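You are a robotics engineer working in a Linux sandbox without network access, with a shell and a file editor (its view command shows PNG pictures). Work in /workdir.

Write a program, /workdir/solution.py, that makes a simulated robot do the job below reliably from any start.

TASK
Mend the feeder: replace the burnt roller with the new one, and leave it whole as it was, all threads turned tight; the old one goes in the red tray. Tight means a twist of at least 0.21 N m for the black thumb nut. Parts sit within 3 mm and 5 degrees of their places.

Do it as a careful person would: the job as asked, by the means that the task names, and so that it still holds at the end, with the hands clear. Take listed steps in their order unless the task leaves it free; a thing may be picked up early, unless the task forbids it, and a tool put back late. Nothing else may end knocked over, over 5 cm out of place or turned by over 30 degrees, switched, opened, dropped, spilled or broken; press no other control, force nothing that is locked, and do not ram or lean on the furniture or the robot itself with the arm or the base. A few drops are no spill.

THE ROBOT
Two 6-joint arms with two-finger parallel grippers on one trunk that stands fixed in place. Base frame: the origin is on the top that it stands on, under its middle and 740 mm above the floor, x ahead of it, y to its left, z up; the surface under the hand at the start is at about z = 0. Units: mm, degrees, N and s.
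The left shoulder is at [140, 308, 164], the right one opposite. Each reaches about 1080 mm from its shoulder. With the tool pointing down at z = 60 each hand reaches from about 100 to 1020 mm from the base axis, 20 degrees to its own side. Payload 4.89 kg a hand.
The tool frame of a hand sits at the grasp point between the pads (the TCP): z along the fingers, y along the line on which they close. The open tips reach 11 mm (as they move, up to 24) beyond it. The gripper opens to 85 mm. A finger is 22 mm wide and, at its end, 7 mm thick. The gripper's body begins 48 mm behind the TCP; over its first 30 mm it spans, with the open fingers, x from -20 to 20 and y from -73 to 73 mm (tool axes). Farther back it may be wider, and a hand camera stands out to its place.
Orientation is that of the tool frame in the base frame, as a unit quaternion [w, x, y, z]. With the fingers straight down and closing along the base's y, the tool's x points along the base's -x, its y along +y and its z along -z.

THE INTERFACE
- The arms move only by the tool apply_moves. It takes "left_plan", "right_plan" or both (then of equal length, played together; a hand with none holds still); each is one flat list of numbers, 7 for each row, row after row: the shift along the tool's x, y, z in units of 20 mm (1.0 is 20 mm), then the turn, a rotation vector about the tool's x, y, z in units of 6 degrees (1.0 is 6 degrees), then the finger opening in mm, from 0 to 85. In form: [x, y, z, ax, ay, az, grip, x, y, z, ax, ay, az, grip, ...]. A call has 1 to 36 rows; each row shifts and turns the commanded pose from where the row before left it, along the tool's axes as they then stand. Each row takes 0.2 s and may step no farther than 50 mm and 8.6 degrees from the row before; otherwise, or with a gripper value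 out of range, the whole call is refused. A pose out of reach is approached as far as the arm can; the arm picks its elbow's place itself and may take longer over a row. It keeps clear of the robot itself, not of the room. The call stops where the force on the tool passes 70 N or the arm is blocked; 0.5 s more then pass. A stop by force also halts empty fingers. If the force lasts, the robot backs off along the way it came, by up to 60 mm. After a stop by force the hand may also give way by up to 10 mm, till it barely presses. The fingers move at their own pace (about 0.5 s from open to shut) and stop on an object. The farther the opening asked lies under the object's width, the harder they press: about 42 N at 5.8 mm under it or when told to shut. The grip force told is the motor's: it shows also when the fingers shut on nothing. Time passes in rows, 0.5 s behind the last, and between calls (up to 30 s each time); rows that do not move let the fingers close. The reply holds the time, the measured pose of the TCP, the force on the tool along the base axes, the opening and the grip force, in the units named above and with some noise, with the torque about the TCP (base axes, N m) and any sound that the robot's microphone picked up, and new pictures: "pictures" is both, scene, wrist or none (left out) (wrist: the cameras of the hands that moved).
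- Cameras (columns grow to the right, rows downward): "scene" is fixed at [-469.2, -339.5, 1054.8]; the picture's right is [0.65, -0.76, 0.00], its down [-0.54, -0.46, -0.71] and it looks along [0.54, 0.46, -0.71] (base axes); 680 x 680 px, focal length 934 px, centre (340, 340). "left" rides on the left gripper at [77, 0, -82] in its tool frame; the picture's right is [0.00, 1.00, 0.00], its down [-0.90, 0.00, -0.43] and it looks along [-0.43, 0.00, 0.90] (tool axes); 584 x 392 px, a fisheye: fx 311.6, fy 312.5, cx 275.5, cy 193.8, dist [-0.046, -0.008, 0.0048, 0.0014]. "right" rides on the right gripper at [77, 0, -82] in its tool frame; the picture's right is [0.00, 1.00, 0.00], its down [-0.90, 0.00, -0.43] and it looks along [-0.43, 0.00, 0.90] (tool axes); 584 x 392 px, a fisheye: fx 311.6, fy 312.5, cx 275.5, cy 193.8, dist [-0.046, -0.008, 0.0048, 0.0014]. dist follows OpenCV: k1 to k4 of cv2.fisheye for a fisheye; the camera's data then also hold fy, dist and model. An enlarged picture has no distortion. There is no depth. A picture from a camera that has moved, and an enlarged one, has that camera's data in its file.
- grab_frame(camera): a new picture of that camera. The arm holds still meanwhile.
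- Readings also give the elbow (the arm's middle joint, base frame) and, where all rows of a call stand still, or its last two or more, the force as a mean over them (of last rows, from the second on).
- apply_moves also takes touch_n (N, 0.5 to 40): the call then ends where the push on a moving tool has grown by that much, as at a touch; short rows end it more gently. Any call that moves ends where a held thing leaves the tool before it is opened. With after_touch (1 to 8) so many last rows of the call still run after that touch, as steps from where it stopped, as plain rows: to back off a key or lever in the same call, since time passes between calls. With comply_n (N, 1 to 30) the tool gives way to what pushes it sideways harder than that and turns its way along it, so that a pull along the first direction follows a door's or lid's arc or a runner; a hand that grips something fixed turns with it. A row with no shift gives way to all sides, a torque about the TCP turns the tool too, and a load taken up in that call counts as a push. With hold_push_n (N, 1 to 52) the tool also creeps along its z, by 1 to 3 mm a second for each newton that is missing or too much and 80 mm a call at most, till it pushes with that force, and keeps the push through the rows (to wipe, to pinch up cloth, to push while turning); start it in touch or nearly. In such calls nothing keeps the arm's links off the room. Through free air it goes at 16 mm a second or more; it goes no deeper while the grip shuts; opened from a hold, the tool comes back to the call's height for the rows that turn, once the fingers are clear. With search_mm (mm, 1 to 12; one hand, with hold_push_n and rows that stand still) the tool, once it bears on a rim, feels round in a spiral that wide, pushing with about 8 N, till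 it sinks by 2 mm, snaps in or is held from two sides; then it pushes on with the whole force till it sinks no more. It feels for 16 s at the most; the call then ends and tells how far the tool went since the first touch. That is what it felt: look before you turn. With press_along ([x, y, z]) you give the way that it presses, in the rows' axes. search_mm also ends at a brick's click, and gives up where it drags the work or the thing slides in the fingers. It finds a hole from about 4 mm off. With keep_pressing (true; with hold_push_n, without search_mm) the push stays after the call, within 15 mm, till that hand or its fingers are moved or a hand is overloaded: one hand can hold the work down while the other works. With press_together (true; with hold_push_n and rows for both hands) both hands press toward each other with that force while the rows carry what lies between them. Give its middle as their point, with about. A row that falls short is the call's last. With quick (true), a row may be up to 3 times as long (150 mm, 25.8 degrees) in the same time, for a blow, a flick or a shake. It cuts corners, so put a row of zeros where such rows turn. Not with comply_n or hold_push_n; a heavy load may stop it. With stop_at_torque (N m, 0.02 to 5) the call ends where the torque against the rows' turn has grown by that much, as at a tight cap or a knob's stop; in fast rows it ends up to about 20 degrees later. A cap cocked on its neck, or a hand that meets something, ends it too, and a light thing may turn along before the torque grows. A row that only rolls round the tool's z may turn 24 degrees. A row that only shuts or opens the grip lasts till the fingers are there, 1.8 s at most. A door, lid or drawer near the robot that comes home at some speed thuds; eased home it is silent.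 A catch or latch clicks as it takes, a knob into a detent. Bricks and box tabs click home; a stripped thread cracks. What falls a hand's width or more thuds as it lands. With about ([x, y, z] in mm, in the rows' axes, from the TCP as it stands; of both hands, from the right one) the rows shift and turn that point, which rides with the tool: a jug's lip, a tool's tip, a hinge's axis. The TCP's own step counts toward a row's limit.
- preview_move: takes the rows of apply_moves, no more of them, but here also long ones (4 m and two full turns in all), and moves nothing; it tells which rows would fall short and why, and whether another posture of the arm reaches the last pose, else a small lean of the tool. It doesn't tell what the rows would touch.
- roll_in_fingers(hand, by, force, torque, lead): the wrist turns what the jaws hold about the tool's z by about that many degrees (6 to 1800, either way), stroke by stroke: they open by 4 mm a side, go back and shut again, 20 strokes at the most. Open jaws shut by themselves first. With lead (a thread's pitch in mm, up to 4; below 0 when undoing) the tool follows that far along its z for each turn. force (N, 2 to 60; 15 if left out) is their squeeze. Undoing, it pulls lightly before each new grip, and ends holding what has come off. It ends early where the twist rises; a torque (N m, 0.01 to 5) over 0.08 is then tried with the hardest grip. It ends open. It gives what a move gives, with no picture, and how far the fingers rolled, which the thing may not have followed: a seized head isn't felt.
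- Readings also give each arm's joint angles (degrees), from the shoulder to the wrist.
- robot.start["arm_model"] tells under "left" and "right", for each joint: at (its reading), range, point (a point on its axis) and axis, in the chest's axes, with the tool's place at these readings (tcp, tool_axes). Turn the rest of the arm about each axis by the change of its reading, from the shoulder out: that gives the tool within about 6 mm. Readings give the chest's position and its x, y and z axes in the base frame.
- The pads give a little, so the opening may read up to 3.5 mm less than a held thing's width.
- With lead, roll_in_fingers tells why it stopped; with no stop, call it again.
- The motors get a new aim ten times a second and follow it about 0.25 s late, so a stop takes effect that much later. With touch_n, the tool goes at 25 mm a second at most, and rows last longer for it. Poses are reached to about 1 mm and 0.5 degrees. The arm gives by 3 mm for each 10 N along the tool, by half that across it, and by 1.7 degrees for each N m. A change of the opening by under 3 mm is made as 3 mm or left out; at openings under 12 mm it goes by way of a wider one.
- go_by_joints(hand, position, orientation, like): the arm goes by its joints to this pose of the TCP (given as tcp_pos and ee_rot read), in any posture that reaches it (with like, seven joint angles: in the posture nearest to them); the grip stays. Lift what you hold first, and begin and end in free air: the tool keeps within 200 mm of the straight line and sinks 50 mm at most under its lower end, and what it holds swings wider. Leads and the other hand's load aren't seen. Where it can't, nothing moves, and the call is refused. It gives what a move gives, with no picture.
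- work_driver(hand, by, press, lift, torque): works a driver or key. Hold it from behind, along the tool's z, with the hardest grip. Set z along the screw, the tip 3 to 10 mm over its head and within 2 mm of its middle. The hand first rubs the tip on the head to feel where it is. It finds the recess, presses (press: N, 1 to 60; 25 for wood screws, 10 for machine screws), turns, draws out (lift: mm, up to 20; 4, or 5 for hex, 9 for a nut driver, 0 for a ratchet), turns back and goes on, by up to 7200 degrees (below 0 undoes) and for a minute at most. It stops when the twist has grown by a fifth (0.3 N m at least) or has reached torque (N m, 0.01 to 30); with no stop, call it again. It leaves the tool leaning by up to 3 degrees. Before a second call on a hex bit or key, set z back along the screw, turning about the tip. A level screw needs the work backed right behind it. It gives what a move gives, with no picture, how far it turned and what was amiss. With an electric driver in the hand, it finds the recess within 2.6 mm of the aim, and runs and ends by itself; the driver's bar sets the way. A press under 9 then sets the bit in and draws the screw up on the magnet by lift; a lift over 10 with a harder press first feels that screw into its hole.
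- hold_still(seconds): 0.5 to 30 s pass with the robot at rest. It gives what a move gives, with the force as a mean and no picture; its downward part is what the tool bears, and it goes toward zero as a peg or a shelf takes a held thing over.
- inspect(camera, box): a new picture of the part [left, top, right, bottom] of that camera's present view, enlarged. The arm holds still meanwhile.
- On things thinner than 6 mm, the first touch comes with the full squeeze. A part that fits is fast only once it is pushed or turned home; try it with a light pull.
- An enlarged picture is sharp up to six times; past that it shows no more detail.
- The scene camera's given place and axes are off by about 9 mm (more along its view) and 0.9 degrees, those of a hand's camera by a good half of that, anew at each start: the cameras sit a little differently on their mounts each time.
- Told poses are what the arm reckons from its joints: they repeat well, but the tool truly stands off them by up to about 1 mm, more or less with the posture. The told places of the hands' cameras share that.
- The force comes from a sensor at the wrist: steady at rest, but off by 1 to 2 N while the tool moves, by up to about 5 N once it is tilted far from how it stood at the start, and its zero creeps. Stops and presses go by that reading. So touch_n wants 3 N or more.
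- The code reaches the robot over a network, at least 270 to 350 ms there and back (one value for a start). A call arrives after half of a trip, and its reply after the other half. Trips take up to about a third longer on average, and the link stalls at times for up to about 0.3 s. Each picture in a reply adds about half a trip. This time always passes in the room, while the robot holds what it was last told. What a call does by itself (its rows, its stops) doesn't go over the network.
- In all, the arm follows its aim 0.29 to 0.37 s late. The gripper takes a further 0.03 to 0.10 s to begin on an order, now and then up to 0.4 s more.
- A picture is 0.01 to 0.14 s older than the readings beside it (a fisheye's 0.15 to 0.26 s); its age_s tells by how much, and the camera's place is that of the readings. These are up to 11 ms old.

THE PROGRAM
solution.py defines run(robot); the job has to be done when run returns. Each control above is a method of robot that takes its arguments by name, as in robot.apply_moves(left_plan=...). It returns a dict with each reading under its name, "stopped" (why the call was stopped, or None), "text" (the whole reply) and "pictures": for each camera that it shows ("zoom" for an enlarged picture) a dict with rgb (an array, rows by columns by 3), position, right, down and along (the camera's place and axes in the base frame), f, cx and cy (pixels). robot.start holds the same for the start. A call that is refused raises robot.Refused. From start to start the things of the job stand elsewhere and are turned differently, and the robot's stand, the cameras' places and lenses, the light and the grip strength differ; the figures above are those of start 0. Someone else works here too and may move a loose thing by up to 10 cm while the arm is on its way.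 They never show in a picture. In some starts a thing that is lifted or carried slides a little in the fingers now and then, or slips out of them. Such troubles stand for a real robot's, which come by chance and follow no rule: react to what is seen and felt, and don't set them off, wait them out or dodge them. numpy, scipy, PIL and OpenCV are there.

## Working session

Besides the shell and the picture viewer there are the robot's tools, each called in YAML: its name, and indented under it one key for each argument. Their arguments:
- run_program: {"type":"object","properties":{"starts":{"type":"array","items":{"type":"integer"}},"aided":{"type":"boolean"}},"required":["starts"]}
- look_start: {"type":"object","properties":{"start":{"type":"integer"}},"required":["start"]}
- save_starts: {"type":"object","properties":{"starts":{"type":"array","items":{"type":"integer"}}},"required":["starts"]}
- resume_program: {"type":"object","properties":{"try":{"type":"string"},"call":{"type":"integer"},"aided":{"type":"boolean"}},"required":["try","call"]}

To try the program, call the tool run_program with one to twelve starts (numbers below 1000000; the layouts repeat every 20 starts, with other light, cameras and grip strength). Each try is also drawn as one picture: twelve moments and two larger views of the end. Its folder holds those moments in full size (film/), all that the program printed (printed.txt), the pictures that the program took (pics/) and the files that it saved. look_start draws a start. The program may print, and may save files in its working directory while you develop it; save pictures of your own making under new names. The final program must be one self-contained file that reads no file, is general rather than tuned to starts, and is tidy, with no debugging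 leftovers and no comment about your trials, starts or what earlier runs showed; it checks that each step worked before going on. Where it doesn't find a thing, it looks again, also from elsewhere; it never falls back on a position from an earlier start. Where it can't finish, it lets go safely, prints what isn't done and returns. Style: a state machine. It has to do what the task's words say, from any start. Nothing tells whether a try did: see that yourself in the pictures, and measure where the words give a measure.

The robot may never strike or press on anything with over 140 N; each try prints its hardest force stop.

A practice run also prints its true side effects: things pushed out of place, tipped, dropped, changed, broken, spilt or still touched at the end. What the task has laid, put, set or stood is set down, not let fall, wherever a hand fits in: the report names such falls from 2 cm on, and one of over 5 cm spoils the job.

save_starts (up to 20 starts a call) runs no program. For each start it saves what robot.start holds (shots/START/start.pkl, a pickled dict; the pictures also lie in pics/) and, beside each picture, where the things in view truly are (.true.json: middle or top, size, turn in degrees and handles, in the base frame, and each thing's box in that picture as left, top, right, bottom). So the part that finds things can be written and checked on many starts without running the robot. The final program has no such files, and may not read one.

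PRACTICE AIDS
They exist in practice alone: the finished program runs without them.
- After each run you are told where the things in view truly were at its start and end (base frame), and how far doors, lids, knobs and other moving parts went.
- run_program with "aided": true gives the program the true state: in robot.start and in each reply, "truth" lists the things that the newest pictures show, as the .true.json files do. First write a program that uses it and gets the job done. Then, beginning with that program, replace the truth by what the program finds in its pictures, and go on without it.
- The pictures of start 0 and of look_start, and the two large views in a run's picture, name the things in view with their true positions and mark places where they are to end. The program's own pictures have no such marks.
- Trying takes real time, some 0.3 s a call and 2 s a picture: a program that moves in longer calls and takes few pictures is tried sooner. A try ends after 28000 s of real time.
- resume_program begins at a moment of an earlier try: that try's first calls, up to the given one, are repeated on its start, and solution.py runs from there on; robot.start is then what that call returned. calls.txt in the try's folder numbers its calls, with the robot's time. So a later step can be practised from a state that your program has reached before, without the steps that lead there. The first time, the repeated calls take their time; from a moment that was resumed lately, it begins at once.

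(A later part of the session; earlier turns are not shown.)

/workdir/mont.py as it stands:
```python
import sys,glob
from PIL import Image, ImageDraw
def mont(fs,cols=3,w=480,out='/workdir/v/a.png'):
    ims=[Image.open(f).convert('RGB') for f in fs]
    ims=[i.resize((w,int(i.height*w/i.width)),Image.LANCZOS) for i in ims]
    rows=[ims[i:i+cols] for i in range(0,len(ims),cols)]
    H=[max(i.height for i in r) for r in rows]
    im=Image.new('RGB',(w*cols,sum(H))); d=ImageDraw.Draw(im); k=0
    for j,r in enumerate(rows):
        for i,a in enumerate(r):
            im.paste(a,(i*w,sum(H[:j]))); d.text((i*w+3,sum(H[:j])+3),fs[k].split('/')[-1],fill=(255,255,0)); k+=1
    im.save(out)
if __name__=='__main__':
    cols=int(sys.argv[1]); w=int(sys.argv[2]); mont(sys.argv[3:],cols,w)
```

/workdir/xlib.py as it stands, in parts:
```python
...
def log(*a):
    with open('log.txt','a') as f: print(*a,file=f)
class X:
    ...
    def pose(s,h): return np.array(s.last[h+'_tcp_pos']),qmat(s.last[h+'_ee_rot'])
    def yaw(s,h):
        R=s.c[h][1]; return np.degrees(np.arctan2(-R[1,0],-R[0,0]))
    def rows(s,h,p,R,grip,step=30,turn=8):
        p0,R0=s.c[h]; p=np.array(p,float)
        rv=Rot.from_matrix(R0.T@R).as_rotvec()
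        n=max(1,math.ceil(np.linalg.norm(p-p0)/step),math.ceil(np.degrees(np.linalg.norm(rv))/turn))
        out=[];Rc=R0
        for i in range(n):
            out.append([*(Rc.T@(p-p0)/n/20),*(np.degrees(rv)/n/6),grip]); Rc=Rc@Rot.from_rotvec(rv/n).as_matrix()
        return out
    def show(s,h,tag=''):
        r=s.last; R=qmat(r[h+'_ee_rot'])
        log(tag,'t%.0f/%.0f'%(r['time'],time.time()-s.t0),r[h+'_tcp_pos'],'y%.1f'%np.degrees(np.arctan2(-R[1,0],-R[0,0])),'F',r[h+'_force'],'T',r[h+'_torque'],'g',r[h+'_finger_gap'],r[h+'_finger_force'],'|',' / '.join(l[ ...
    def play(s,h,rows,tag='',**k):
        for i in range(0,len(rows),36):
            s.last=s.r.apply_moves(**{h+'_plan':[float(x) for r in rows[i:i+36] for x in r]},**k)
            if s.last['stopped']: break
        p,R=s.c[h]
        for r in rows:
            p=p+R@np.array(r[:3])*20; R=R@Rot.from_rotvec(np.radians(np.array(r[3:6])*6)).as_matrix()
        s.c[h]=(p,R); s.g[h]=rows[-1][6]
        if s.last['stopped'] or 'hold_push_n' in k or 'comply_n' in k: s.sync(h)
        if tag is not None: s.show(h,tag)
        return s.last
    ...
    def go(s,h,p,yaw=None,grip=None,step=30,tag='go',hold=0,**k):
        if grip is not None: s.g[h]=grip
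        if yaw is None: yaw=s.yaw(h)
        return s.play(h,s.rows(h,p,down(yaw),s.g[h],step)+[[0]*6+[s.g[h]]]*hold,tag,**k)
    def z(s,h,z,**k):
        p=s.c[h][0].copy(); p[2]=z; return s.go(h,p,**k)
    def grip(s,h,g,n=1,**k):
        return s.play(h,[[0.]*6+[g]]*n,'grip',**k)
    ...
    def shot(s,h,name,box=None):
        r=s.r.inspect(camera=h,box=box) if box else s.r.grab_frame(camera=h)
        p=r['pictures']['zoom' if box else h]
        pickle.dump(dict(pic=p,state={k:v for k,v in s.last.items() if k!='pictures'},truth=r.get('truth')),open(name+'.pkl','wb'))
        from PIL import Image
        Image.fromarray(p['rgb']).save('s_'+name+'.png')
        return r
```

View /workdir/v/a.png

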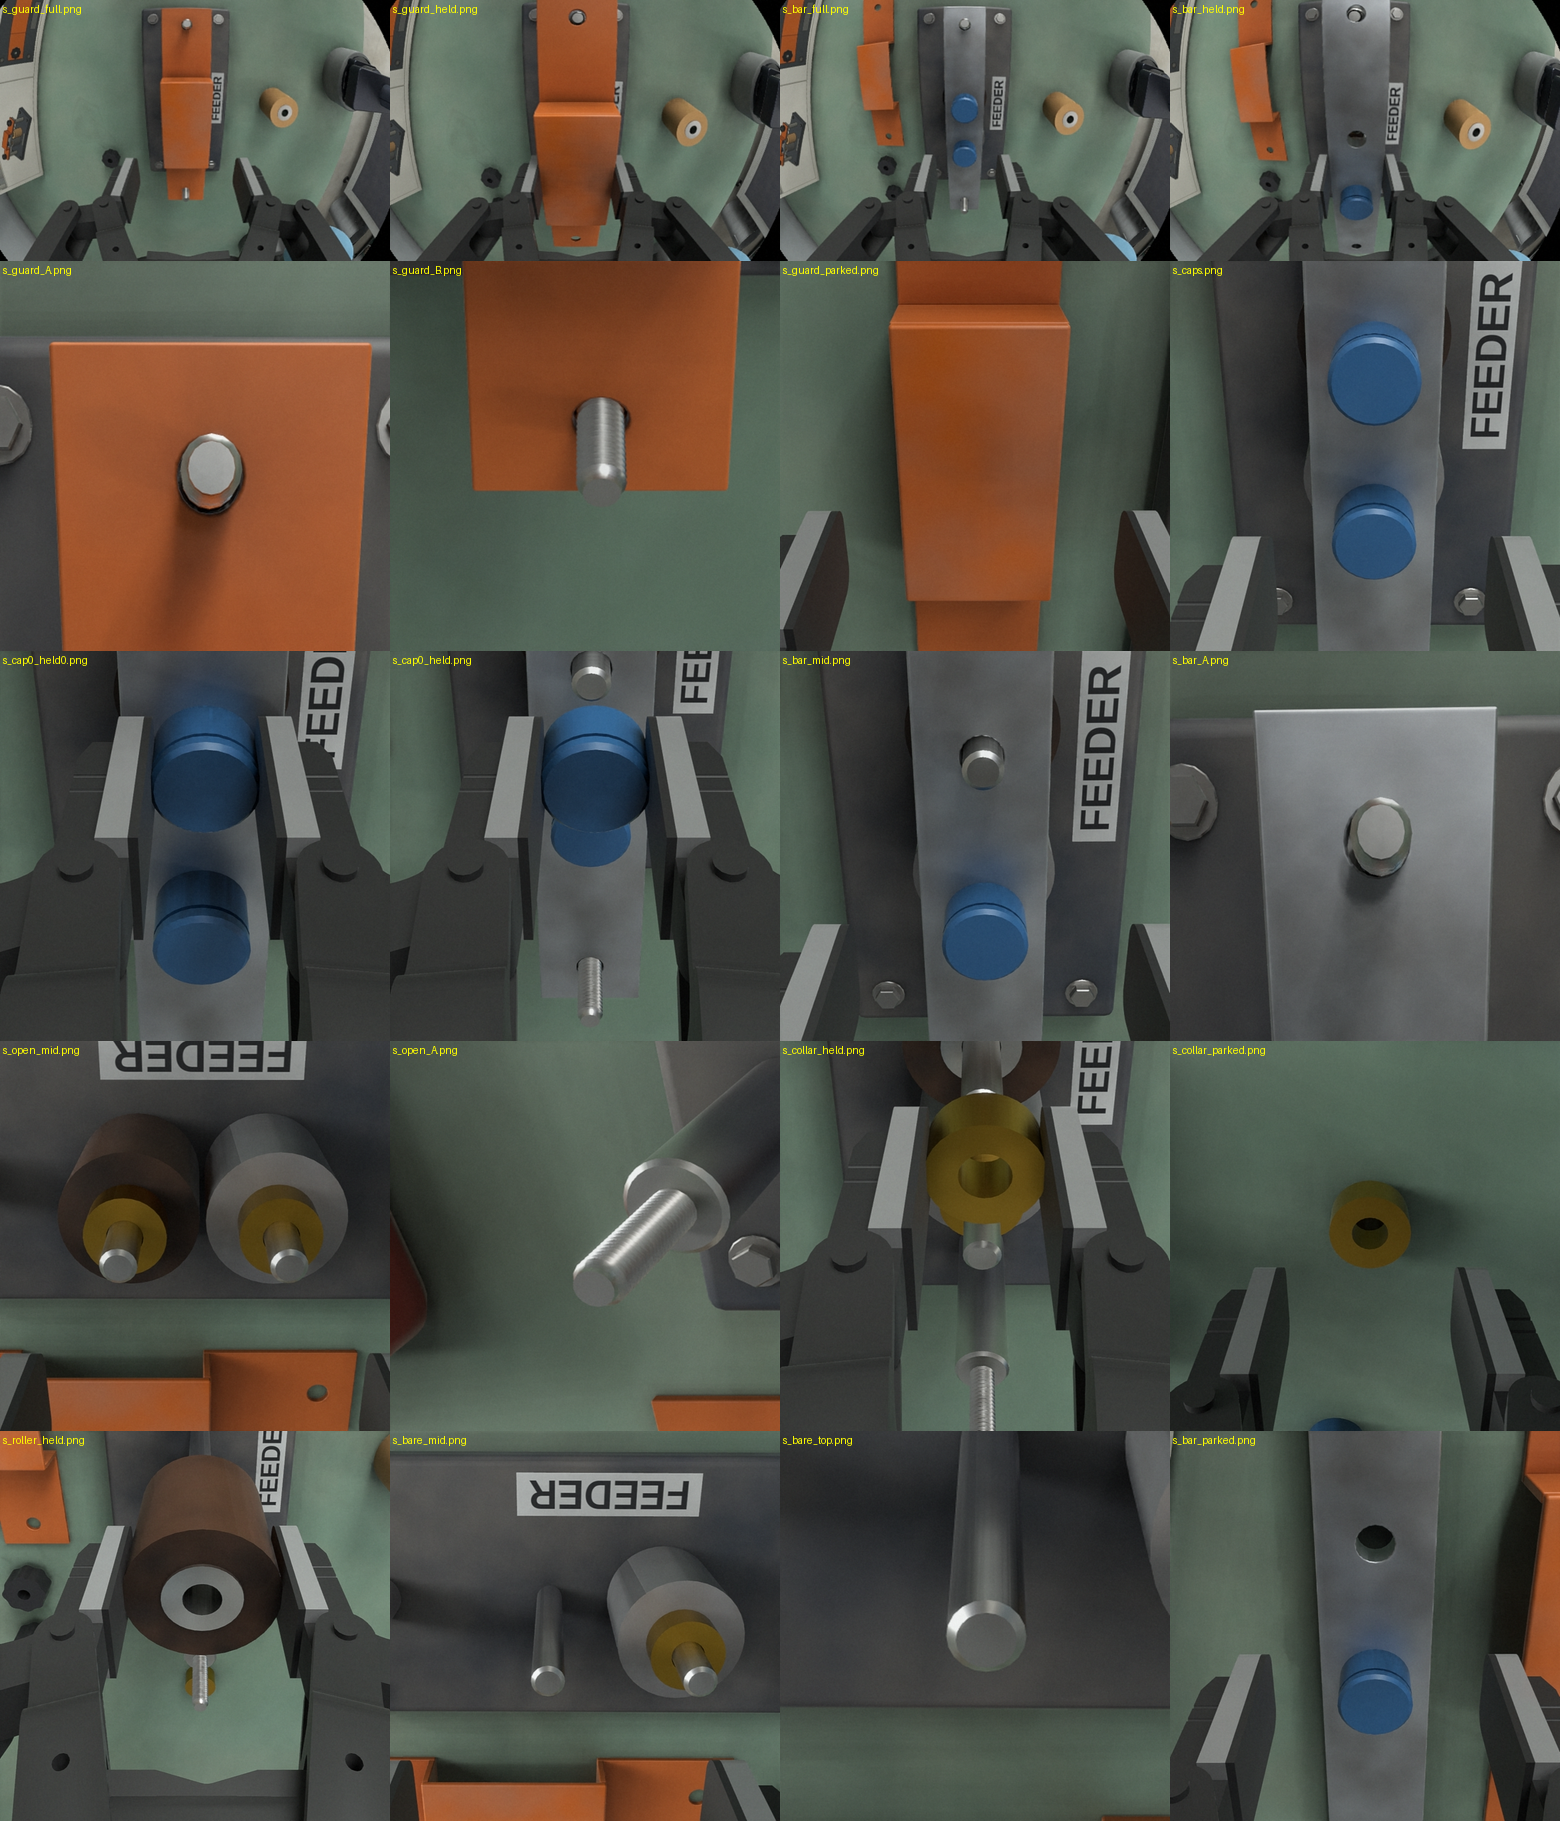

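```bash
cd /workdir
cat > t_top.py <<'EOF'
import pickle,numpy as np,cv2,json
def proj(p,P):
    d=P-p['position']; X=d@p['right'];Y=d@p['down'];Z=d@p['along']
    if 'dist' in p:
        r=np.hypot(X,Y)+1e-9; th=np.arctan2(r,Z); k=p['dist']; t=th*(1+k[0]*th**2+k[1]*th**4+k[2]*th**6+k[3]*th**8)
        u,v=p['cx']+p['f']*t*X/r,p['cy']+p['fy']*t*Y/r; bad=th>1.15
    else: u,v=p['cx']+p['f']*X/Z,p['cy']+p['f']*Y/Z; bad=Z<1
    u[bad]=-5; return u.astype(np.float32),v.astype(np.float32)
if __name__=='__main__':
  xs=np.arange(1100,-500,-5.); ys=np.arange(1200,-1200,-5.)
  P=np.stack(list(np.meshgrid(xs,ys,indexing='ij'))+[np.zeros((len(xs),len(ys)))],-1)
  tiles=[]
  for s in (0,3,5,10,13,15,1,2,7,9,14,18):
    d=pickle.load(open(f'shots/{s}/start.pkl','rb')); out=np.zeros(P.shape,np.uint8); got=np.zeros(P.shape[:2],bool)
    for c in ('scene','left','right'):
        p=d['pictures'][c]; u,v=proj(p,P); im=cv2.remap(p['rgb'],u,v,cv2.INTER_LINEAR); f=im.astype(float)
        g=(f[...,1]>f[...,0]*1.08)&(f[...,1]>f[...,2]*1.04)&(f[...,1]>40)
        m=(g&~got)|(out.sum(2)==0); out[m]=im[m]; got|=g
    for x in range(-400,1101,200): out[(1100-x)//5-1,::4]=(255,255,0)
    for y in range(-1000,1001,200): out[::4,(1200-y)//5]=(255,255,0)
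    for y in (420,0,-420): cv2.circle(out,((1200-y)//5,(1100-(60 if y else 0))//5),5,(255,0,255),-1)
    cv2.putText(out,str(s),(5,25),0,.8,(255,0,0),2); tiles.append(out)
  cv2.imwrite('v/a.png',np.vstack([np.hstack(tiles[i:i+3]) for i in range(0,12,3)])[...,::-1])
EOF
python3 t_top.py
```

```text
(no output)
```

View /workdir/v/a.png

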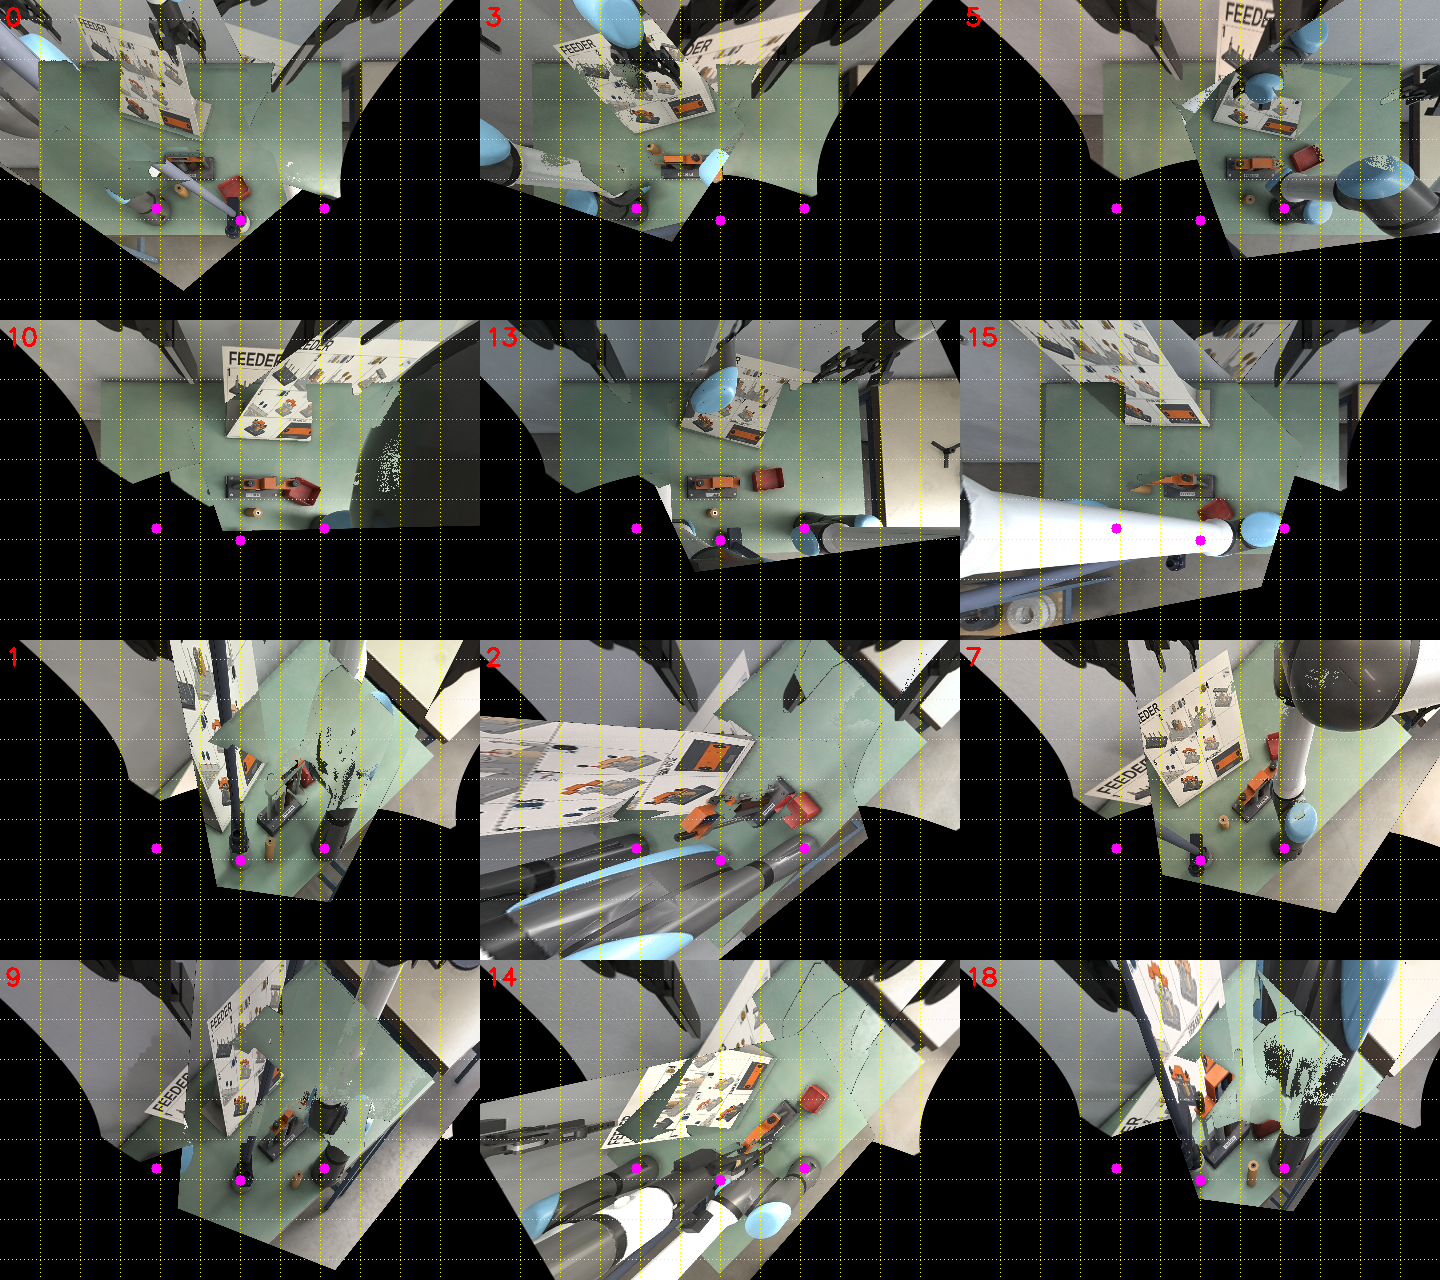

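```bash
cd /workdir; python3 - <<'EOF'
s=open('xlib.py').read()
s=s.replace("if s.last['stopped'] or 'hold_push_n'","if 'out of reach' in s.last['text']: s.show(h,'SHORT'); raise RuntimeError('short')\n        if s.last['stopped'] or 'hold_push_n'")
s=s.replace("l[:150] for l","l[:70] for l")
s+='''
def box(x,h,P,r):
    p,R=x.pose(h); c=p+R@np.array([77,0,-82.]); d=R.T@(np.array(P,float)-c)
    X=d[1]; Y=d@[-.902,0,-.431]; Z=d@[-.431,0,.902]; rr=np.hypot(X,Y); th=np.arctan2(rr,Z); td=th*(1-.046*th**2)
    u,v=275.5+311.6*td*X/rr,193.8+312*td*Y/rr; w=max(30,311*r/np.linalg.norm(d))
    return [int(max(0,u-w)),int(max(0,v-w)),int(min(584,u+w)),int(min(392,v+w))]
HB=[195,200,355,360]
'''
open('xlib.py','w').write(s)
EOF
cat > solution.py <<'EOF'
import sys; sys.path.insert(0,'/workdir')
from xlib import *
def run(robot):
    x=X(robot); h='right'
    x.go('left',[480,280,420],0); x.go('left',[430,560,420],0)
    def view(name,P,r): x.shot(h,name,box(x,h,P,r))
    x.go(h,[390,210,80],0,grip=45); view('nut_table',[390,210,9],25)
    x.z(h,27.5); x.grip(h,20); x.shot(h,'nut_held0',HB); x.z(h,150)
    x.go(h,[270,142,150],90); x.go(h,[270,142,140],180); x.shot(h,'nut_held',HB)
    x.z(h,120,step=1.5,touch_n=5); x.shot(h,'nut_on',HB)
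    for i in range(9):
        x.play(h,[[0,0,1.25/16/20,0,0,22.5/6,20]]*14,'turn',stop_at_torque=0.12,**(dict(hold_push_n=4) if i<2 else {}))
        if x.last['stopped']: break
        if i<2:
            x.play(h,[[0,0,-3/20,0,0,0,20]]+[[0]*6+[20]]*2,'pull')
            x.play(h,[[0,0,3/20,0,0,0,20]],None)
        x.play(h,[[0]*6+[36]]+[[0,0,0,0,0,-22.5/6,36]]*14+[[0]*6+[20]],'back')
    for i in range(25):
        x.play(h,[[0,0,0,0,0,1.5/6,20]]*2+[[0]*6+[20]],'tight')
        if 'heard' in x.last['text'] or abs(x.last['right_torque'][2])>1.5: break
EOF
```

```text
(no output)
```

resume_program:
  try: "005_start13"
  call: 69
  aided: true

```text
start 13: the program crashed; ended at 364 s after 14 calls; force stops 0; side effects: fu nut1 is still touched; picture: runs/007_start13/film.png
truly, at the start (base frame, mm): metal drive roller middle [270.0, 72.0, 42.0], turned -90.0 degrees; new roller middle [141.0, 56.0, 24.0], turned 6.0 degrees; bridge bar middle [270.0, 50.0, 83.0], turned -90.0 degrees; orange guard middle [270.0, 50.0, 100.0], turned -90.0 degrees; black thumb nut middle [270.0, 142.0, 100.0], turned -90.0 degrees; black thumb nut middle [270.0, -42.0, 100.0], turned -90.0 degrees; burnt roller middle [270.0, 28.0, 42.0], turned -90.0 degrees; scrap top [296.0, -214.0, 4.0], turned -83.0 degrees; leaflet middle [603.0, -22.0, 133.0], turned -106.0 degrees; red tray middle [296.0, -214.0, 18.0], turned -83.0 degrees
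truly, at the end (base frame, mm): metal drive roller middle [270.0, 72.0, 42.0], turned -90.0 degrees; new roller middle [141.0, 56.0, 24.0], turned 6.0 degrees; bridge bar middle [270.0, 50.0, 83.0], turned -90.0 degrees; orange guard middle [270.0, 50.0, 100.0], turned -90.0 degrees; black thumb nut middle [270.0, 142.0, 106.0], turned -121.0 degrees; black thumb nut middle [390.0, 151.0, 9.0], turned 92.0 degrees; burnt roller middle [270.0, 28.0, 42.0], turned -90.0 degrees; leaflet middle [603.0, -22.0, 133.0], turned -106.0 degrees; red tray middle [296.0, -214.0, 18.0], turned -83.0 degrees
Traceback (most recent call last):
  File "solution.py", line 12, in run
    x.play(h,[[0,0,1.25/16/20,0,0,22.5/6,20]]*14,'turn',stop_at_torque=0.12,**(dict(hold_push_n=4) if i<2 else {}))
    ~~~~~~^^^^^^^^^^^^^^^^^^^^^^^^^^^^^^^^^^^^^^^^^^^^^^^^^^^^^^^^^^^^^^^^^^^^^^^^^^^^^^^^^^^^^^^^^^^^^^^^^^^^^^^^^
  File "/workdir/xlib.py", line 34, in play
    if 'out of reach' in s.last['text']: s.show(h,'SHORT'); raise RuntimeError('short')
                                                            ^^^^^^^^^^^^^^^^^^^^^^^^^^^
RuntimeError: short
```

```bash
cd /workdir; cat runs/007*/log.txt | grep -v "^go.*| $" | cut -c1-170; tail -1 runs/007*/calls.txt
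```

```text
grip t345/14 [389.1, 211.3, 27.0] y0.1 F [-0.2, -0.1, 0.0] T [0.01, -0.02, 0.0] g 30.0 27.9 | 
go t359/39 [270.8, 141.9, 124.3] y-180.0 F [0.8, 0.1, 1.0] T [0.02, 0.02, 0.0] g 29.2 34.6 | stopped in row 13 (right hand): the force on the tool changed by as mu
SHORT t364/49 [270.3, 142.5, 123.3] y-118.9 F [-0.6, 2.2, 3.9] T [0.0, 0.03, 0.02] g 29.2 33.6 | right hand out of reach, approached as far as the arm can: row 14 (row
83 363.7 s apply_moves
```

```bash
cd /workdir; sed -i 's/x.go(h,\[270,142,140\],180)/x.go(h,[270,142,140],215)/' solution.py
```

```text
(no output)
```

resume_program:
  try: "005_start13"
  call: 69
  aided: true

```text
start 13: the program ran to its end; ended at 465 s after 55 calls; force stops 0; side effects: fu guard is still touched; fu nut1 is still touched; picture: runs/008_start13/film.png
truly, at the start (base frame, mm): metal drive roller middle [270.0, 72.0, 42.0], turned -90.0 degrees; new roller middle [141.0, 56.0, 24.0], turned 6.0 degrees; bridge bar middle [270.0, 50.0, 83.0], turned -90.0 degrees; orange guard middle [270.0, 50.0, 100.0], turned -90.0 degrees; black thumb nut middle [270.0, 142.0, 100.0], turned -90.0 degrees; black thumb nut middle [270.0, -42.0, 100.0], turned -90.0 degrees; burnt roller middle [270.0, 28.0, 42.0], turned -90.0 degrees; scrap top [296.0, -214.0, 4.0], turned -83.0 degrees; leaflet middle [603.0, -22.0, 133.0], turned -106.0 degrees; red tray middle [296.0, -214.0, 18.0], turned -83.0 degrees
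truly, at the end (base frame, mm): metal drive roller middle [270.0, 72.0, 42.0], turned -90.0 degrees; new roller middle [141.0, 56.0, 24.0], turned 6.0 degrees; bridge bar middle [270.0, 50.0, 83.0], turned -90.0 degrees; orange guard middle [270.0, 51.0, 100.0], turned -90.0 degrees; black thumb nut middle [270.0, 142.0, 100.0], turned -69.0 degrees; black thumb nut middle [390.0, 151.0, 9.0], turned 92.0 degrees; burnt roller middle [270.0, 28.0, 42.0], turned -90.0 degrees; scrap top [296.0, -214.0, 4.0], turned -83.0 degrees; leaflet middle [603.0, -22.0, 133.0], turned -106.0 degrees; red tray middle [296.0, -214.0, 18.0], turned -83.0 degrees
```

```bash
cd /workdir; cat runs/008*/log.txt | grep -v "^go.*| $" | cut -c1-170; tail -1 runs/008*/calls.txt
```

```text
grip t345/11 [389.9, 210.7, 27.2] y0.1 F [0.3, -0.3, 0.4] T [0.05, 0.05, 0.01] g 29.6 28.2 | 
go t360/33 [270.3, 142.2, 125.5] y-145.0 F [0.6, 0.1, 1.0] T [0.05, 0.04, 0.0] g 29.2 28.0 | stopped in row 14 (right hand): the force on the tool changed by as mu
turn t365/41 [270.1, 142.1, 124.6] y-99.9 F [-0.8, -1.2, 5.9] T [0.03, -0.05, 0.03] g 29.2 27.8 | 
pull t366/43 [270.1, 142.1, 124.6] y-100.0 F [-0.1, 0.3, -2.4] T [0.03, -0.05, -0.03] g 29.2 27.9 | 
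back t372/48 [270.2, 142.2, 122.9] y-144.6 F [-0.5, -0.2, 0.5] T [0.04, -0.12, 0.02] g 28.4 30.5 | 
turn t377/56 [270.2, 141.9, 121.7] y-100.0 F [-0.7, -0.4, 3.1] T [-0.04, -0.07, 0.03] g 28.4 30.7 | 
pull t379/59 [270.2, 141.9, 121.8] y-99.8 F [0.2, 1.2, -5.6] T [0.06, -0.06, -0.02] g 28.4 30.5 | 
back t388/67 [270.2, 141.8, 121.6] y-145.0 F [-0.8, -0.9, 3.1] T [0.05, -0.06, 0.01] g 29.2 34.3 | 
turn t391/73 [270.2, 142.0, 120.5] y-100.0 F [-0.7, -0.4, 3.6] T [0.05, -0.06, 0.03] g 29.2 34.9 | 
back t396/77 [270.0, 141.8, 119.0] y-144.9 F [0.3, -0.7, 0.7] T [0.09, 0.03, 0.03] g 28.4 31.1 | 
turn t400/82 [270.2, 141.9, 117.7] y-99.7 F [-0.2, 0.2, 0.4] T [-0.03, -0.01, 0.04] g 28.4 31.1 | 
back t406/86 [270.2, 142.0, 117.6] y-144.7 F [0.1, -0.6, 0.4] T [0.08, 0.01, 0.01] g 29.2 34.6 | 
turn t410/90 [270.1, 141.8, 116.5] y-99.7 F [-0.1, -1.0, 0.6] T [0.13, 0.03, 0.03] g 29.2 33.9 | 
back t414/94 [270.1, 141.9, 116.3] y-144.8 F [-0.8, 0.0, 0.5] T [-0.06, -0.12, 0.0] g 28.4 30.4 | 
turn t418/100 [270.1, 141.8, 115.3] y-99.7 F [0.4, 0.5, -0.1] T [-0.09, 0.07, 0.03] g 28.4 30.3 | 
back t424/106 [270.2, 142.0, 115.0] y-144.6 F [-0.1, -0.2, 0.6] T [0.01, 0.0, 0.0] g 29.2 34.1 | 
turn t426/110 [270.1, 141.9, 114.6] y96.6 F [-0.6, 0.1, 0.6] T [-0.08, 0.02, -0.01] g 29.2 34.1 | stopped in row 7 (right hand): the torque grew by the amount asked; th
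tight t428/112 [270.1, 141.9, 114.6] y94.0 F [0.2, -0.5, 0.9] T [-0.05, 0.07, -0.04] g 29.2 34.4 | 
tight t429/115 [270.1, 141.9, 114.6] y91.1 F [-0.3, -0.2, 0.4] T [-0.01, 0.06, -0.01] g 29.2 34.6 | 
tight t431/117 [270.1, 141.9, 114.6] y88.2 F [0.1, -0.8, 0.6] T [0.04, 0.08, -0.02] g 29.2 34.6 | 
tight t432/120 [270.1, 141.9, 114.5] y85.1 F [-0.3, 0.4, 0.2] T [-0.01, -0.1, 0.03] g 29.2 34.7 | 
tight t434/123 [270.1, 141.9, 114.5] y82.0 F [0.1, -1.1, 0.3] T [0.06, 0.01, 0.01] g 29.2 34.4 | 
tight t436/126 [270.1, 141.9, 114.5] y79.1 F [-0.5, 0.1, 0.6] T [-0.02, -0.06, 0.03] g 29.2 34.2 | 
tight t437/129 [270.1, 141.9, 114.5] y76.0 F [-0.2, -0.2, 0.2] T [0.02, -0.02, 0.04] g 29.2 34.5 | 
tight t439/132 [270.0, 141.9, 114.5] y73.0 F [-0.4, -0.1, 0.3] T [0.0, -0.02, 0.04] g 29.2 33.8 | 
tight t440/135 [270.0, 141.9, 114.5] y70.0 F [-0.1, 0.1, -0.1] T [-0.02, 0.01, 0.04] g 29.2 34.4 | 
tight t442/138 [270.0, 141.9, 114.5] y67.2 F [-0.2, -0.1, 0.1] T [0.0, 0.0, 0.04] g 29.2 34.5 | 
tight t443/141 [270.0, 142.0, 114.5] y64.1 F [0.0, -0.2, -0.3] T [0.02, 0.01, 0.06] g 29.2 34.2 | 
tight t445/144 [270.0, 142.0, 114.5] y61.2 F [-0.1, -0.8, 0.2] T [0.09, 0.01, 0.07] g 29.2 34.1 | 
tight t446/146 [270.0, 142.0, 114.5] y58.2 F [-0.1, -0.2, 0.7] T [-0.01, 0.01, 0.09] g 29.2 34.7 | 
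tight t448/149 [270.0, 142.0, 114.4] y54.9 F [0.3, 0.3, 0.6] T [-0.04, 0.06, 0.09] g 29.2 34.5 | 
tight t449/152 [270.0, 142.0, 114.4] y52.2 F [0.7, -0.7, 0.6] T [0.09, 0.13, 0.1] g 29.2 34.7 | 
tight t451/154 [270.0, 142.0, 114.4] y49.0 F [0.0, 0.7, 0.0] T [-0.09, 0.02, 0.1] g 29.2 34.2 | 
tight t453/157 [270.0, 142.0, 114.4] y46.1 F [-0.3, 0.2, 0.6] T [-0.04, -0.03, 0.12] g 29.2 34.6 | 
tight t454/159 [270.0, 142.0, 114.4] y43.3 F [-0.4, -0.3, -0.2] T [0.03, -0.03, 0.09] g 29.2 34.2 | 
tight t456/162 [270.0, 142.0, 114.4] y40.3 F [-0.4, 0.0, 0.6] T [-0.01, -0.03, 0.1] g 29.2 34.1 | 
tight t457/164 [270.0, 142.0, 114.4] y37.2 F [0.1, 0.2, -0.2] T [-0.01, 0.02, 0.08] g 29.2 34.0 | 
tight t459/167 [270.0, 142.0, 114.4] y34.1 F [-0.2, -0.2, 0.4] T [0.03, -0.03, 0.1] g 29.2 34.4 | 
tight t460/170 [270.0, 142.0, 114.4] y31.1 F [0.2, -0.2, -0.5] T [0.04, 0.04, 0.1] g 29.2 34.5 | 
tight t462/172 [270.0, 142.0, 114.4] y28.1 F [-0.5, 0.1, 0.7] T [-0.02, -0.03, 0.11] g 29.2 34.2 | 
tight t464/175 [270.0, 142.0, 114.4] y25.1 F [0.1, -0.2, 0.2] T [0.02, 0.02, 0.11] g 29.2 34.5 | 
tight t465/178 [270.0, 142.0, 114.4] y22.4 F [0.1, -0.5, 0.5] T [0.05, 0.04, 0.12] g 29.2 34.5 | 
124 465.0 s apply_moves
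```

```bash
cd /workdir; cat > solution.py <<'EOF'
import sys; sys.path.insert(0,'/workdir')
from xlib import *
def run(robot):
    x=X(robot); h='right'; log('begin',time.time()%10000)
    x.go('left',[430,560,420],0)
    x.go(h,[330,-60,330],0)
    x.go(h,[270,-42,170],0,grip=45)
    x.go(h,[270,-42,118],0,step=15); x.grip(h,0)
    def t(a):
        x.play(h,[[0,0,0,0,0,a/3/6,0]]*3+[[0]*6+[0]]*2,None); r=x.last
        log('%.1f'%x.yaw(h),r['right_torque'][2],r['right_finger_gap'],r['right_finger_force'],[l for l in r['text'].split('\n') if 'heard' in l], r['right_force'][2])
    if robot.start['left_tcp_pos'][1]<400:
        for a in [-3]*6+[-10]*6+[-30,30]+[10]*6+[3]*8: t(a)
    for a in [6]*20: t(a)
    log('end',time.time()%10000)
EOF
```

```text
(no output)
```

run_program:
  starts: [13,15]

```text
start 13: the program ran to its end; ended at 105 s after 53 calls; force stops 0; side effects: fu nut2 is still touched; picture: runs/009_start13/film.png
truly, at the start (base frame, mm): metal drive roller middle [270.0, 72.0, 42.0], turned -90.0 degrees; new roller middle [141.0, 56.0, 24.0], turned 6.0 degrees; bridge bar middle [270.0, 50.0, 83.0], turned -90.0 degrees; orange guard middle [270.0, 50.0, 100.0], turned -90.0 degrees; black thumb nut middle [270.0, 142.0, 100.0], turned -90.0 degrees; black thumb nut middle [270.0, -42.0, 100.0], turned -90.0 degrees; burnt roller middle [270.0, 28.0, 42.0], turned -90.0 degrees; scrap top [296.0, -214.0, 4.0], turned -83.0 degrees; leaflet middle [603.0, -22.0, 133.0], turned -106.0 degrees; red tray middle [296.0, -214.0, 18.0], turned -83.0 degrees
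truly, at the end (base frame, mm): metal drive roller middle [270.0, 72.0, 42.0], turned -90.0 degrees; new roller middle [141.0, 56.0, 24.0], turned 6.0 degrees; bridge bar middle [270.0, 50.0, 83.0], turned -90.0 degrees; orange guard middle [270.0, 50.0, 100.0], turned -90.0 degrees; black thumb nut middle [270.0, 142.0, 100.0], turned -90.0 degrees; black thumb nut middle [270.0, -42.0, 100.0], turned -133.0 degrees; burnt roller middle [270.0, 28.0, 42.0], turned -90.0 degrees; scrap top [296.0, -214.0, 4.0], turned -83.0 degrees; red tray middle [296.0, -214.0, 18.0], turned -83.0 degrees; leaflet middle [603.0, -22.0, 133.0], turned -106.0 degrees

start 15: the program ran to its end; ended at 50 s after 25 calls; force stops 0; side effects: fu nut2 is still touched; picture: runs/009_start15/film.png
truly, at the start (base frame, mm): metal drive roller middle [270.0, 72.0, 42.0], turned -90.0 degrees; new roller middle [255.0, 275.0, 24.0], turned -41.0 degrees; brass collar middle [270.0, 72.0, 72.0], turned -90.0 degrees; brass collar middle [270.0, 28.0, 72.0], turned -90.0 degrees; bridge bar middle [270.0, 50.0, 83.0], turned -90.0 degrees; orange guard middle [270.0, 50.0, 100.0], turned -90.0 degrees; black thumb nut middle [270.0, 142.0, 100.0], turned -90.0 degrees; black thumb nut middle [270.0, -42.0, 100.0], turned -90.0 degrees; burnt roller middle [270.0, 28.0, 42.0], turned -90.0 degrees; scrap top [136.0, -91.0, 4.0], turned -58.0 degrees; leaflet middle [666.0, 161.0, 133.0], turned -91.0 degrees
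truly, at the end (base frame, mm): metal drive roller middle [270.0, 72.0, 42.0], turned -90.0 degrees; new roller middle [255.0, 275.0, 24.0], turned -41.0 degrees; brass collar middle [270.0, 72.0, 72.0], turned -90.0 degrees; brass collar middle [270.0, 28.0, 72.0], turned -90.0 degrees; bridge bar middle [270.0, 50.0, 83.0], turned -90.0 degrees; orange guard middle [270.0, 50.0, 100.0], turned -90.0 degrees; black thumb nut middle [270.0, 142.0, 100.0], turned -90.0 degrees; black thumb nut middle [270.0, -42.0, 100.0], turned -135.0 degrees; burnt roller middle [270.0, 28.0, 42.0], turned -90.0 degrees; scrap top [136.0, -91.0, 4.0], turned -58.0 degrees; red tray middle [136.0, -91.0, 18.0], turned -58.0 degrees; leaflet middle [666.0, 161.0, 133.0], turned -91.0 degrees
```

```bash
cd /workdir; for d in runs/009* runs/010*; do cat $d/log.txt | grep -v "^go.*| $" | cut -c1-170 | tr '\n' ';'; echo; tail -1 $d/calls.txt; done
```

```text
begin 9716.91348528862;grip t11/9 [270.2, -42.1, 118.4] y-0.1 F [-0.2, -2.9, 1.7] T [-0.15, 0.04, 0.0] g 29.2 34.7 | ;3.0 -0.04 29.2 34.7 [] 0.3;6.0 -0.03 29.2 34.8 [] 1.7;9.0 -0.04 29.2 34.8 [] 1.4;12.0 -0.03 29.2 35.4 [] 4.2;15.0 -0.03 29.2 34.7 [] 3.1;18.0 -0.02 29.2 34.3 [] 3.4;28.0 -0.03 29.2 34.5 [] 3.5;38.0 -0.03 29.2 34.6 [] 3.9;48.0 -0.02 29.2 34.7 [] 3.5;58.0 -0.02 29.2 34.9 [] 3.5;68.0 -0.02 29.2 34.6 [] 4.5;78.0 -0.01 29.2 34.8 [] 3.6;108.0 -0.03 29.2 34.9 [] 3.3;78.0 0.02 29.2 34.7 [] 4.2;68.0 0.03 29.2 34.2 [] 4.5;58.0 0.03 29.2 34.8 [] 3.4;48.0 0.04 29.2 34.8 [] 3.9;38.0 0.04 29.2 34.8 [] 3.7;28.0 0.03 29.2 34.3 [] 4.0;18.0 0.02 29.2 34.6 [] 1.1;15.0 0.05 29.2 35.1 [] 1.4;12.0 0.05 29.2 35.0 [] 0.9;9.0 0.07 29.2 34.4 [] 0.3;6.0 0.06 29.2 35.0 [] 1.0;3.0 0.06 29.2 34.6 [] 0.8;0.0 0.06 29.2 34.8 [] 0.9;-3.0 0.08 29.2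 34.9 [] 0.4;-6.0 0.05 29.2 35.3 [] 1.8;-12.0 0.13 29.2 34.8 [] 1.8;-18.0 0.18 29.2 34.3 [] 3.1;-24.0 0.27 29.2 34.8 [] 0.5;-30.0 0.15 29.2 34.7 [] 3.2;-36.0 0.21 28.8 34.0 [] 1.8;-42.0 0.35 28.4 35.0 [] 3.5;-48.0 0.38 28.4 34.6 [] 0.7;-54.0 0.44 28.8 35.1 [] 3.5;-60.0 0.48 28.8 35.0 [] 0.4;-66.0 0.36 29.2 35.1 [] 1.5;-72.0 0.29 29.2 34.8 [] 0.7;-78.0 0.12 29.2 34.3 [] 1.2;-84.0 0.33 28.4 34.9 [] 2.5;-90.0 0.55 28.8 35.2 [] 0.3;-96.0 0.26 29.2 34.9 [] 0.3;-102.0 0.34 29.2 34.7 [] 0.3;-108.0 0.12 29.2 34.7 [] 0.7;-114.0 0.12 28.8 34.2 [] 0.2;-120.0 0.56 28.4 34.9 [] 0.9;-126.0 0.22 29.2 34.6 [] 1.1;end 9880.307207345963;
53 105.0 s apply_moves
begin 9716.901320457458;grip t11/9 [270.6, -41.7, 117.9] y-0.0 F [0.0, 1.0, 0.7] T [-0.04, 0.0, 0.02] g 29.1 42.6 | ;-6.0 0.03 29.1 42.6 [] 0.3;-12.0 0.08 29.1 42.3 [] 0.6;-18.0 0.16 29.1 42.2 [] 0.1;-24.0 0.18 29.1 42.7 [] 4.5;-30.0 0.32 29.1 42.3 [] 0.7;-36.0 0.26 29.1 41.2 [] 0.0;-42.0 0.23 28.8 39.8 [] 0.4;-48.0 0.45 28.5 40.3 [] 4.1;-54.0 0.4 28.5 39.9 [] 3.6;-60.0 0.54 28.8 40.1 [] 0.5;-66.0 0.5 29.1 41.5 [] 3.2;-72.0 0.35 29.1 42.5 [] 0.4;-78.0 0.23 29.1 42.1 [] 0.4;-84.0 0.13 28.8 41.4 [] 3.2;-90.0 0.36 28.5 39.9 [] -0.2;-96.0 0.53 28.8 40.7 [] 1.4;-102.0 0.38 29.1 42.5 [] 0.6;-108.0 0.14 29.1 42.6 [] 1.4;-114.0 0.28 28.8 41.5 [] 0.2;-120.0 0.23 28.5 39.4 [] 0.6;end 9786.316049098969;
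25 50.3 s apply_moves
cat: 'runs/010*/log.txt': No such file or directory
tail: cannot open 'runs/010*/calls.txt' for reading: No such file or directory
```

```bash
cd /workdir
cat > solution.py <<'EOF'
import sys; sys.path.insert(0,'/workdir')
from xlib import *
import json
def RR(yaw,tilt): return Rot.from_euler('z',yaw,degrees=True).as_matrix()@np.diag([1.,-1,-1])@Rot.from_euler('y',tilt,degrees=True).as_matrix()
def run(robot):
    x=X(robot)
    T=[t for t in robot.start['truth']['things']] if isinstance(robot.start['truth'],dict) else robot.start['truth']
    g=[t for t in T if t['name']=='orange guard'][0]; F=np.array(g['centre']); 
    def both(tl,tr):
        a=x.rows('left',*tl,85,40); b=x.rows('right',*tr,85,40); n=max(len(a),len(b)); z=[[0]*6+[85]]
        a+=z*(n-len(a)); b+=z*(n-len(b))
        x.last=robot.apply_moves(left_plan=[float(v) for r in a for v in r],right_plan=[float(v) for r in b for v in r]); x.c['left']=tl; x.c['right']=tr
        tl=(np.array(tl[0],float),tl[1]); x.show('left'); x.show('right')
    up=lambda h:(np.array([*x.c[h][0][:2],410.]),x.c[h][1])
    both(up('left'),up('right'))
    both((np.array([270,210,410.]),RR(180,25)),(np.array([270,-210,410.]),RR(180,25)))
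    for c in('left','right','scene'): x.shot(c,'sv_'+c)
    h='left' if F[1]>0 else 'right'; o='left' if h=='right' else 'right'; s=1 if o=='left' else -1
    P=[340,s*170,450.] if abs(g['yaw']+45)<5 else [400,s*600,450.]
    x.play(o,x.rows(o,P,RR(180,0),85,40),'park')
    B=np.array([60,-s*420]); d=F[:2]-B; q1=np.degrees(np.arctan2(d[1],d[0]))-s*np.degrees(np.arcsin(133.5/np.hypot(*d)))
    x.play(h,x.rows(h,[F[0],F[1],380],RR(q1+180,0),85,40),'over')
    for k,(q7,z) in enumerate(((-135,320),(-45,180),(45,320),(135,180))):
        x.play(h,x.rows(h,[F[0],F[1],z],RR(q1+180-q7,0),85,40),'cal')
        x.shot(h,f'cal{k}'); x.shot(h,f'calz{k}',box(x,h,F,115))
    rng=np.random.default_rng(1); P0=np.array([F[0],F[1],170.])
    for k in range(4):
        x.go(h,P0+[*rng.uniform(-40,40,2),30],tag=None); x.go(h,P0,tag=None); e0=x.pose(h)[0]-P0
        x.go(h,P0-[0,0,12],step=2,tag=None); e1=x.pose(h)[0]-P0+[0,0,12]
        es=[]
        for j in range(2):
            e=x.pose(h)[0]-P0+[0,0,12]; x.go(h,x.c[h][0]-e,tag=None); es.append(x.pose(h)[0]-P0+[0,0,12])
        log('err',*[np.round(e,1) for e in [e0,e1]+es])
EOF
```

```text
(no output)
```

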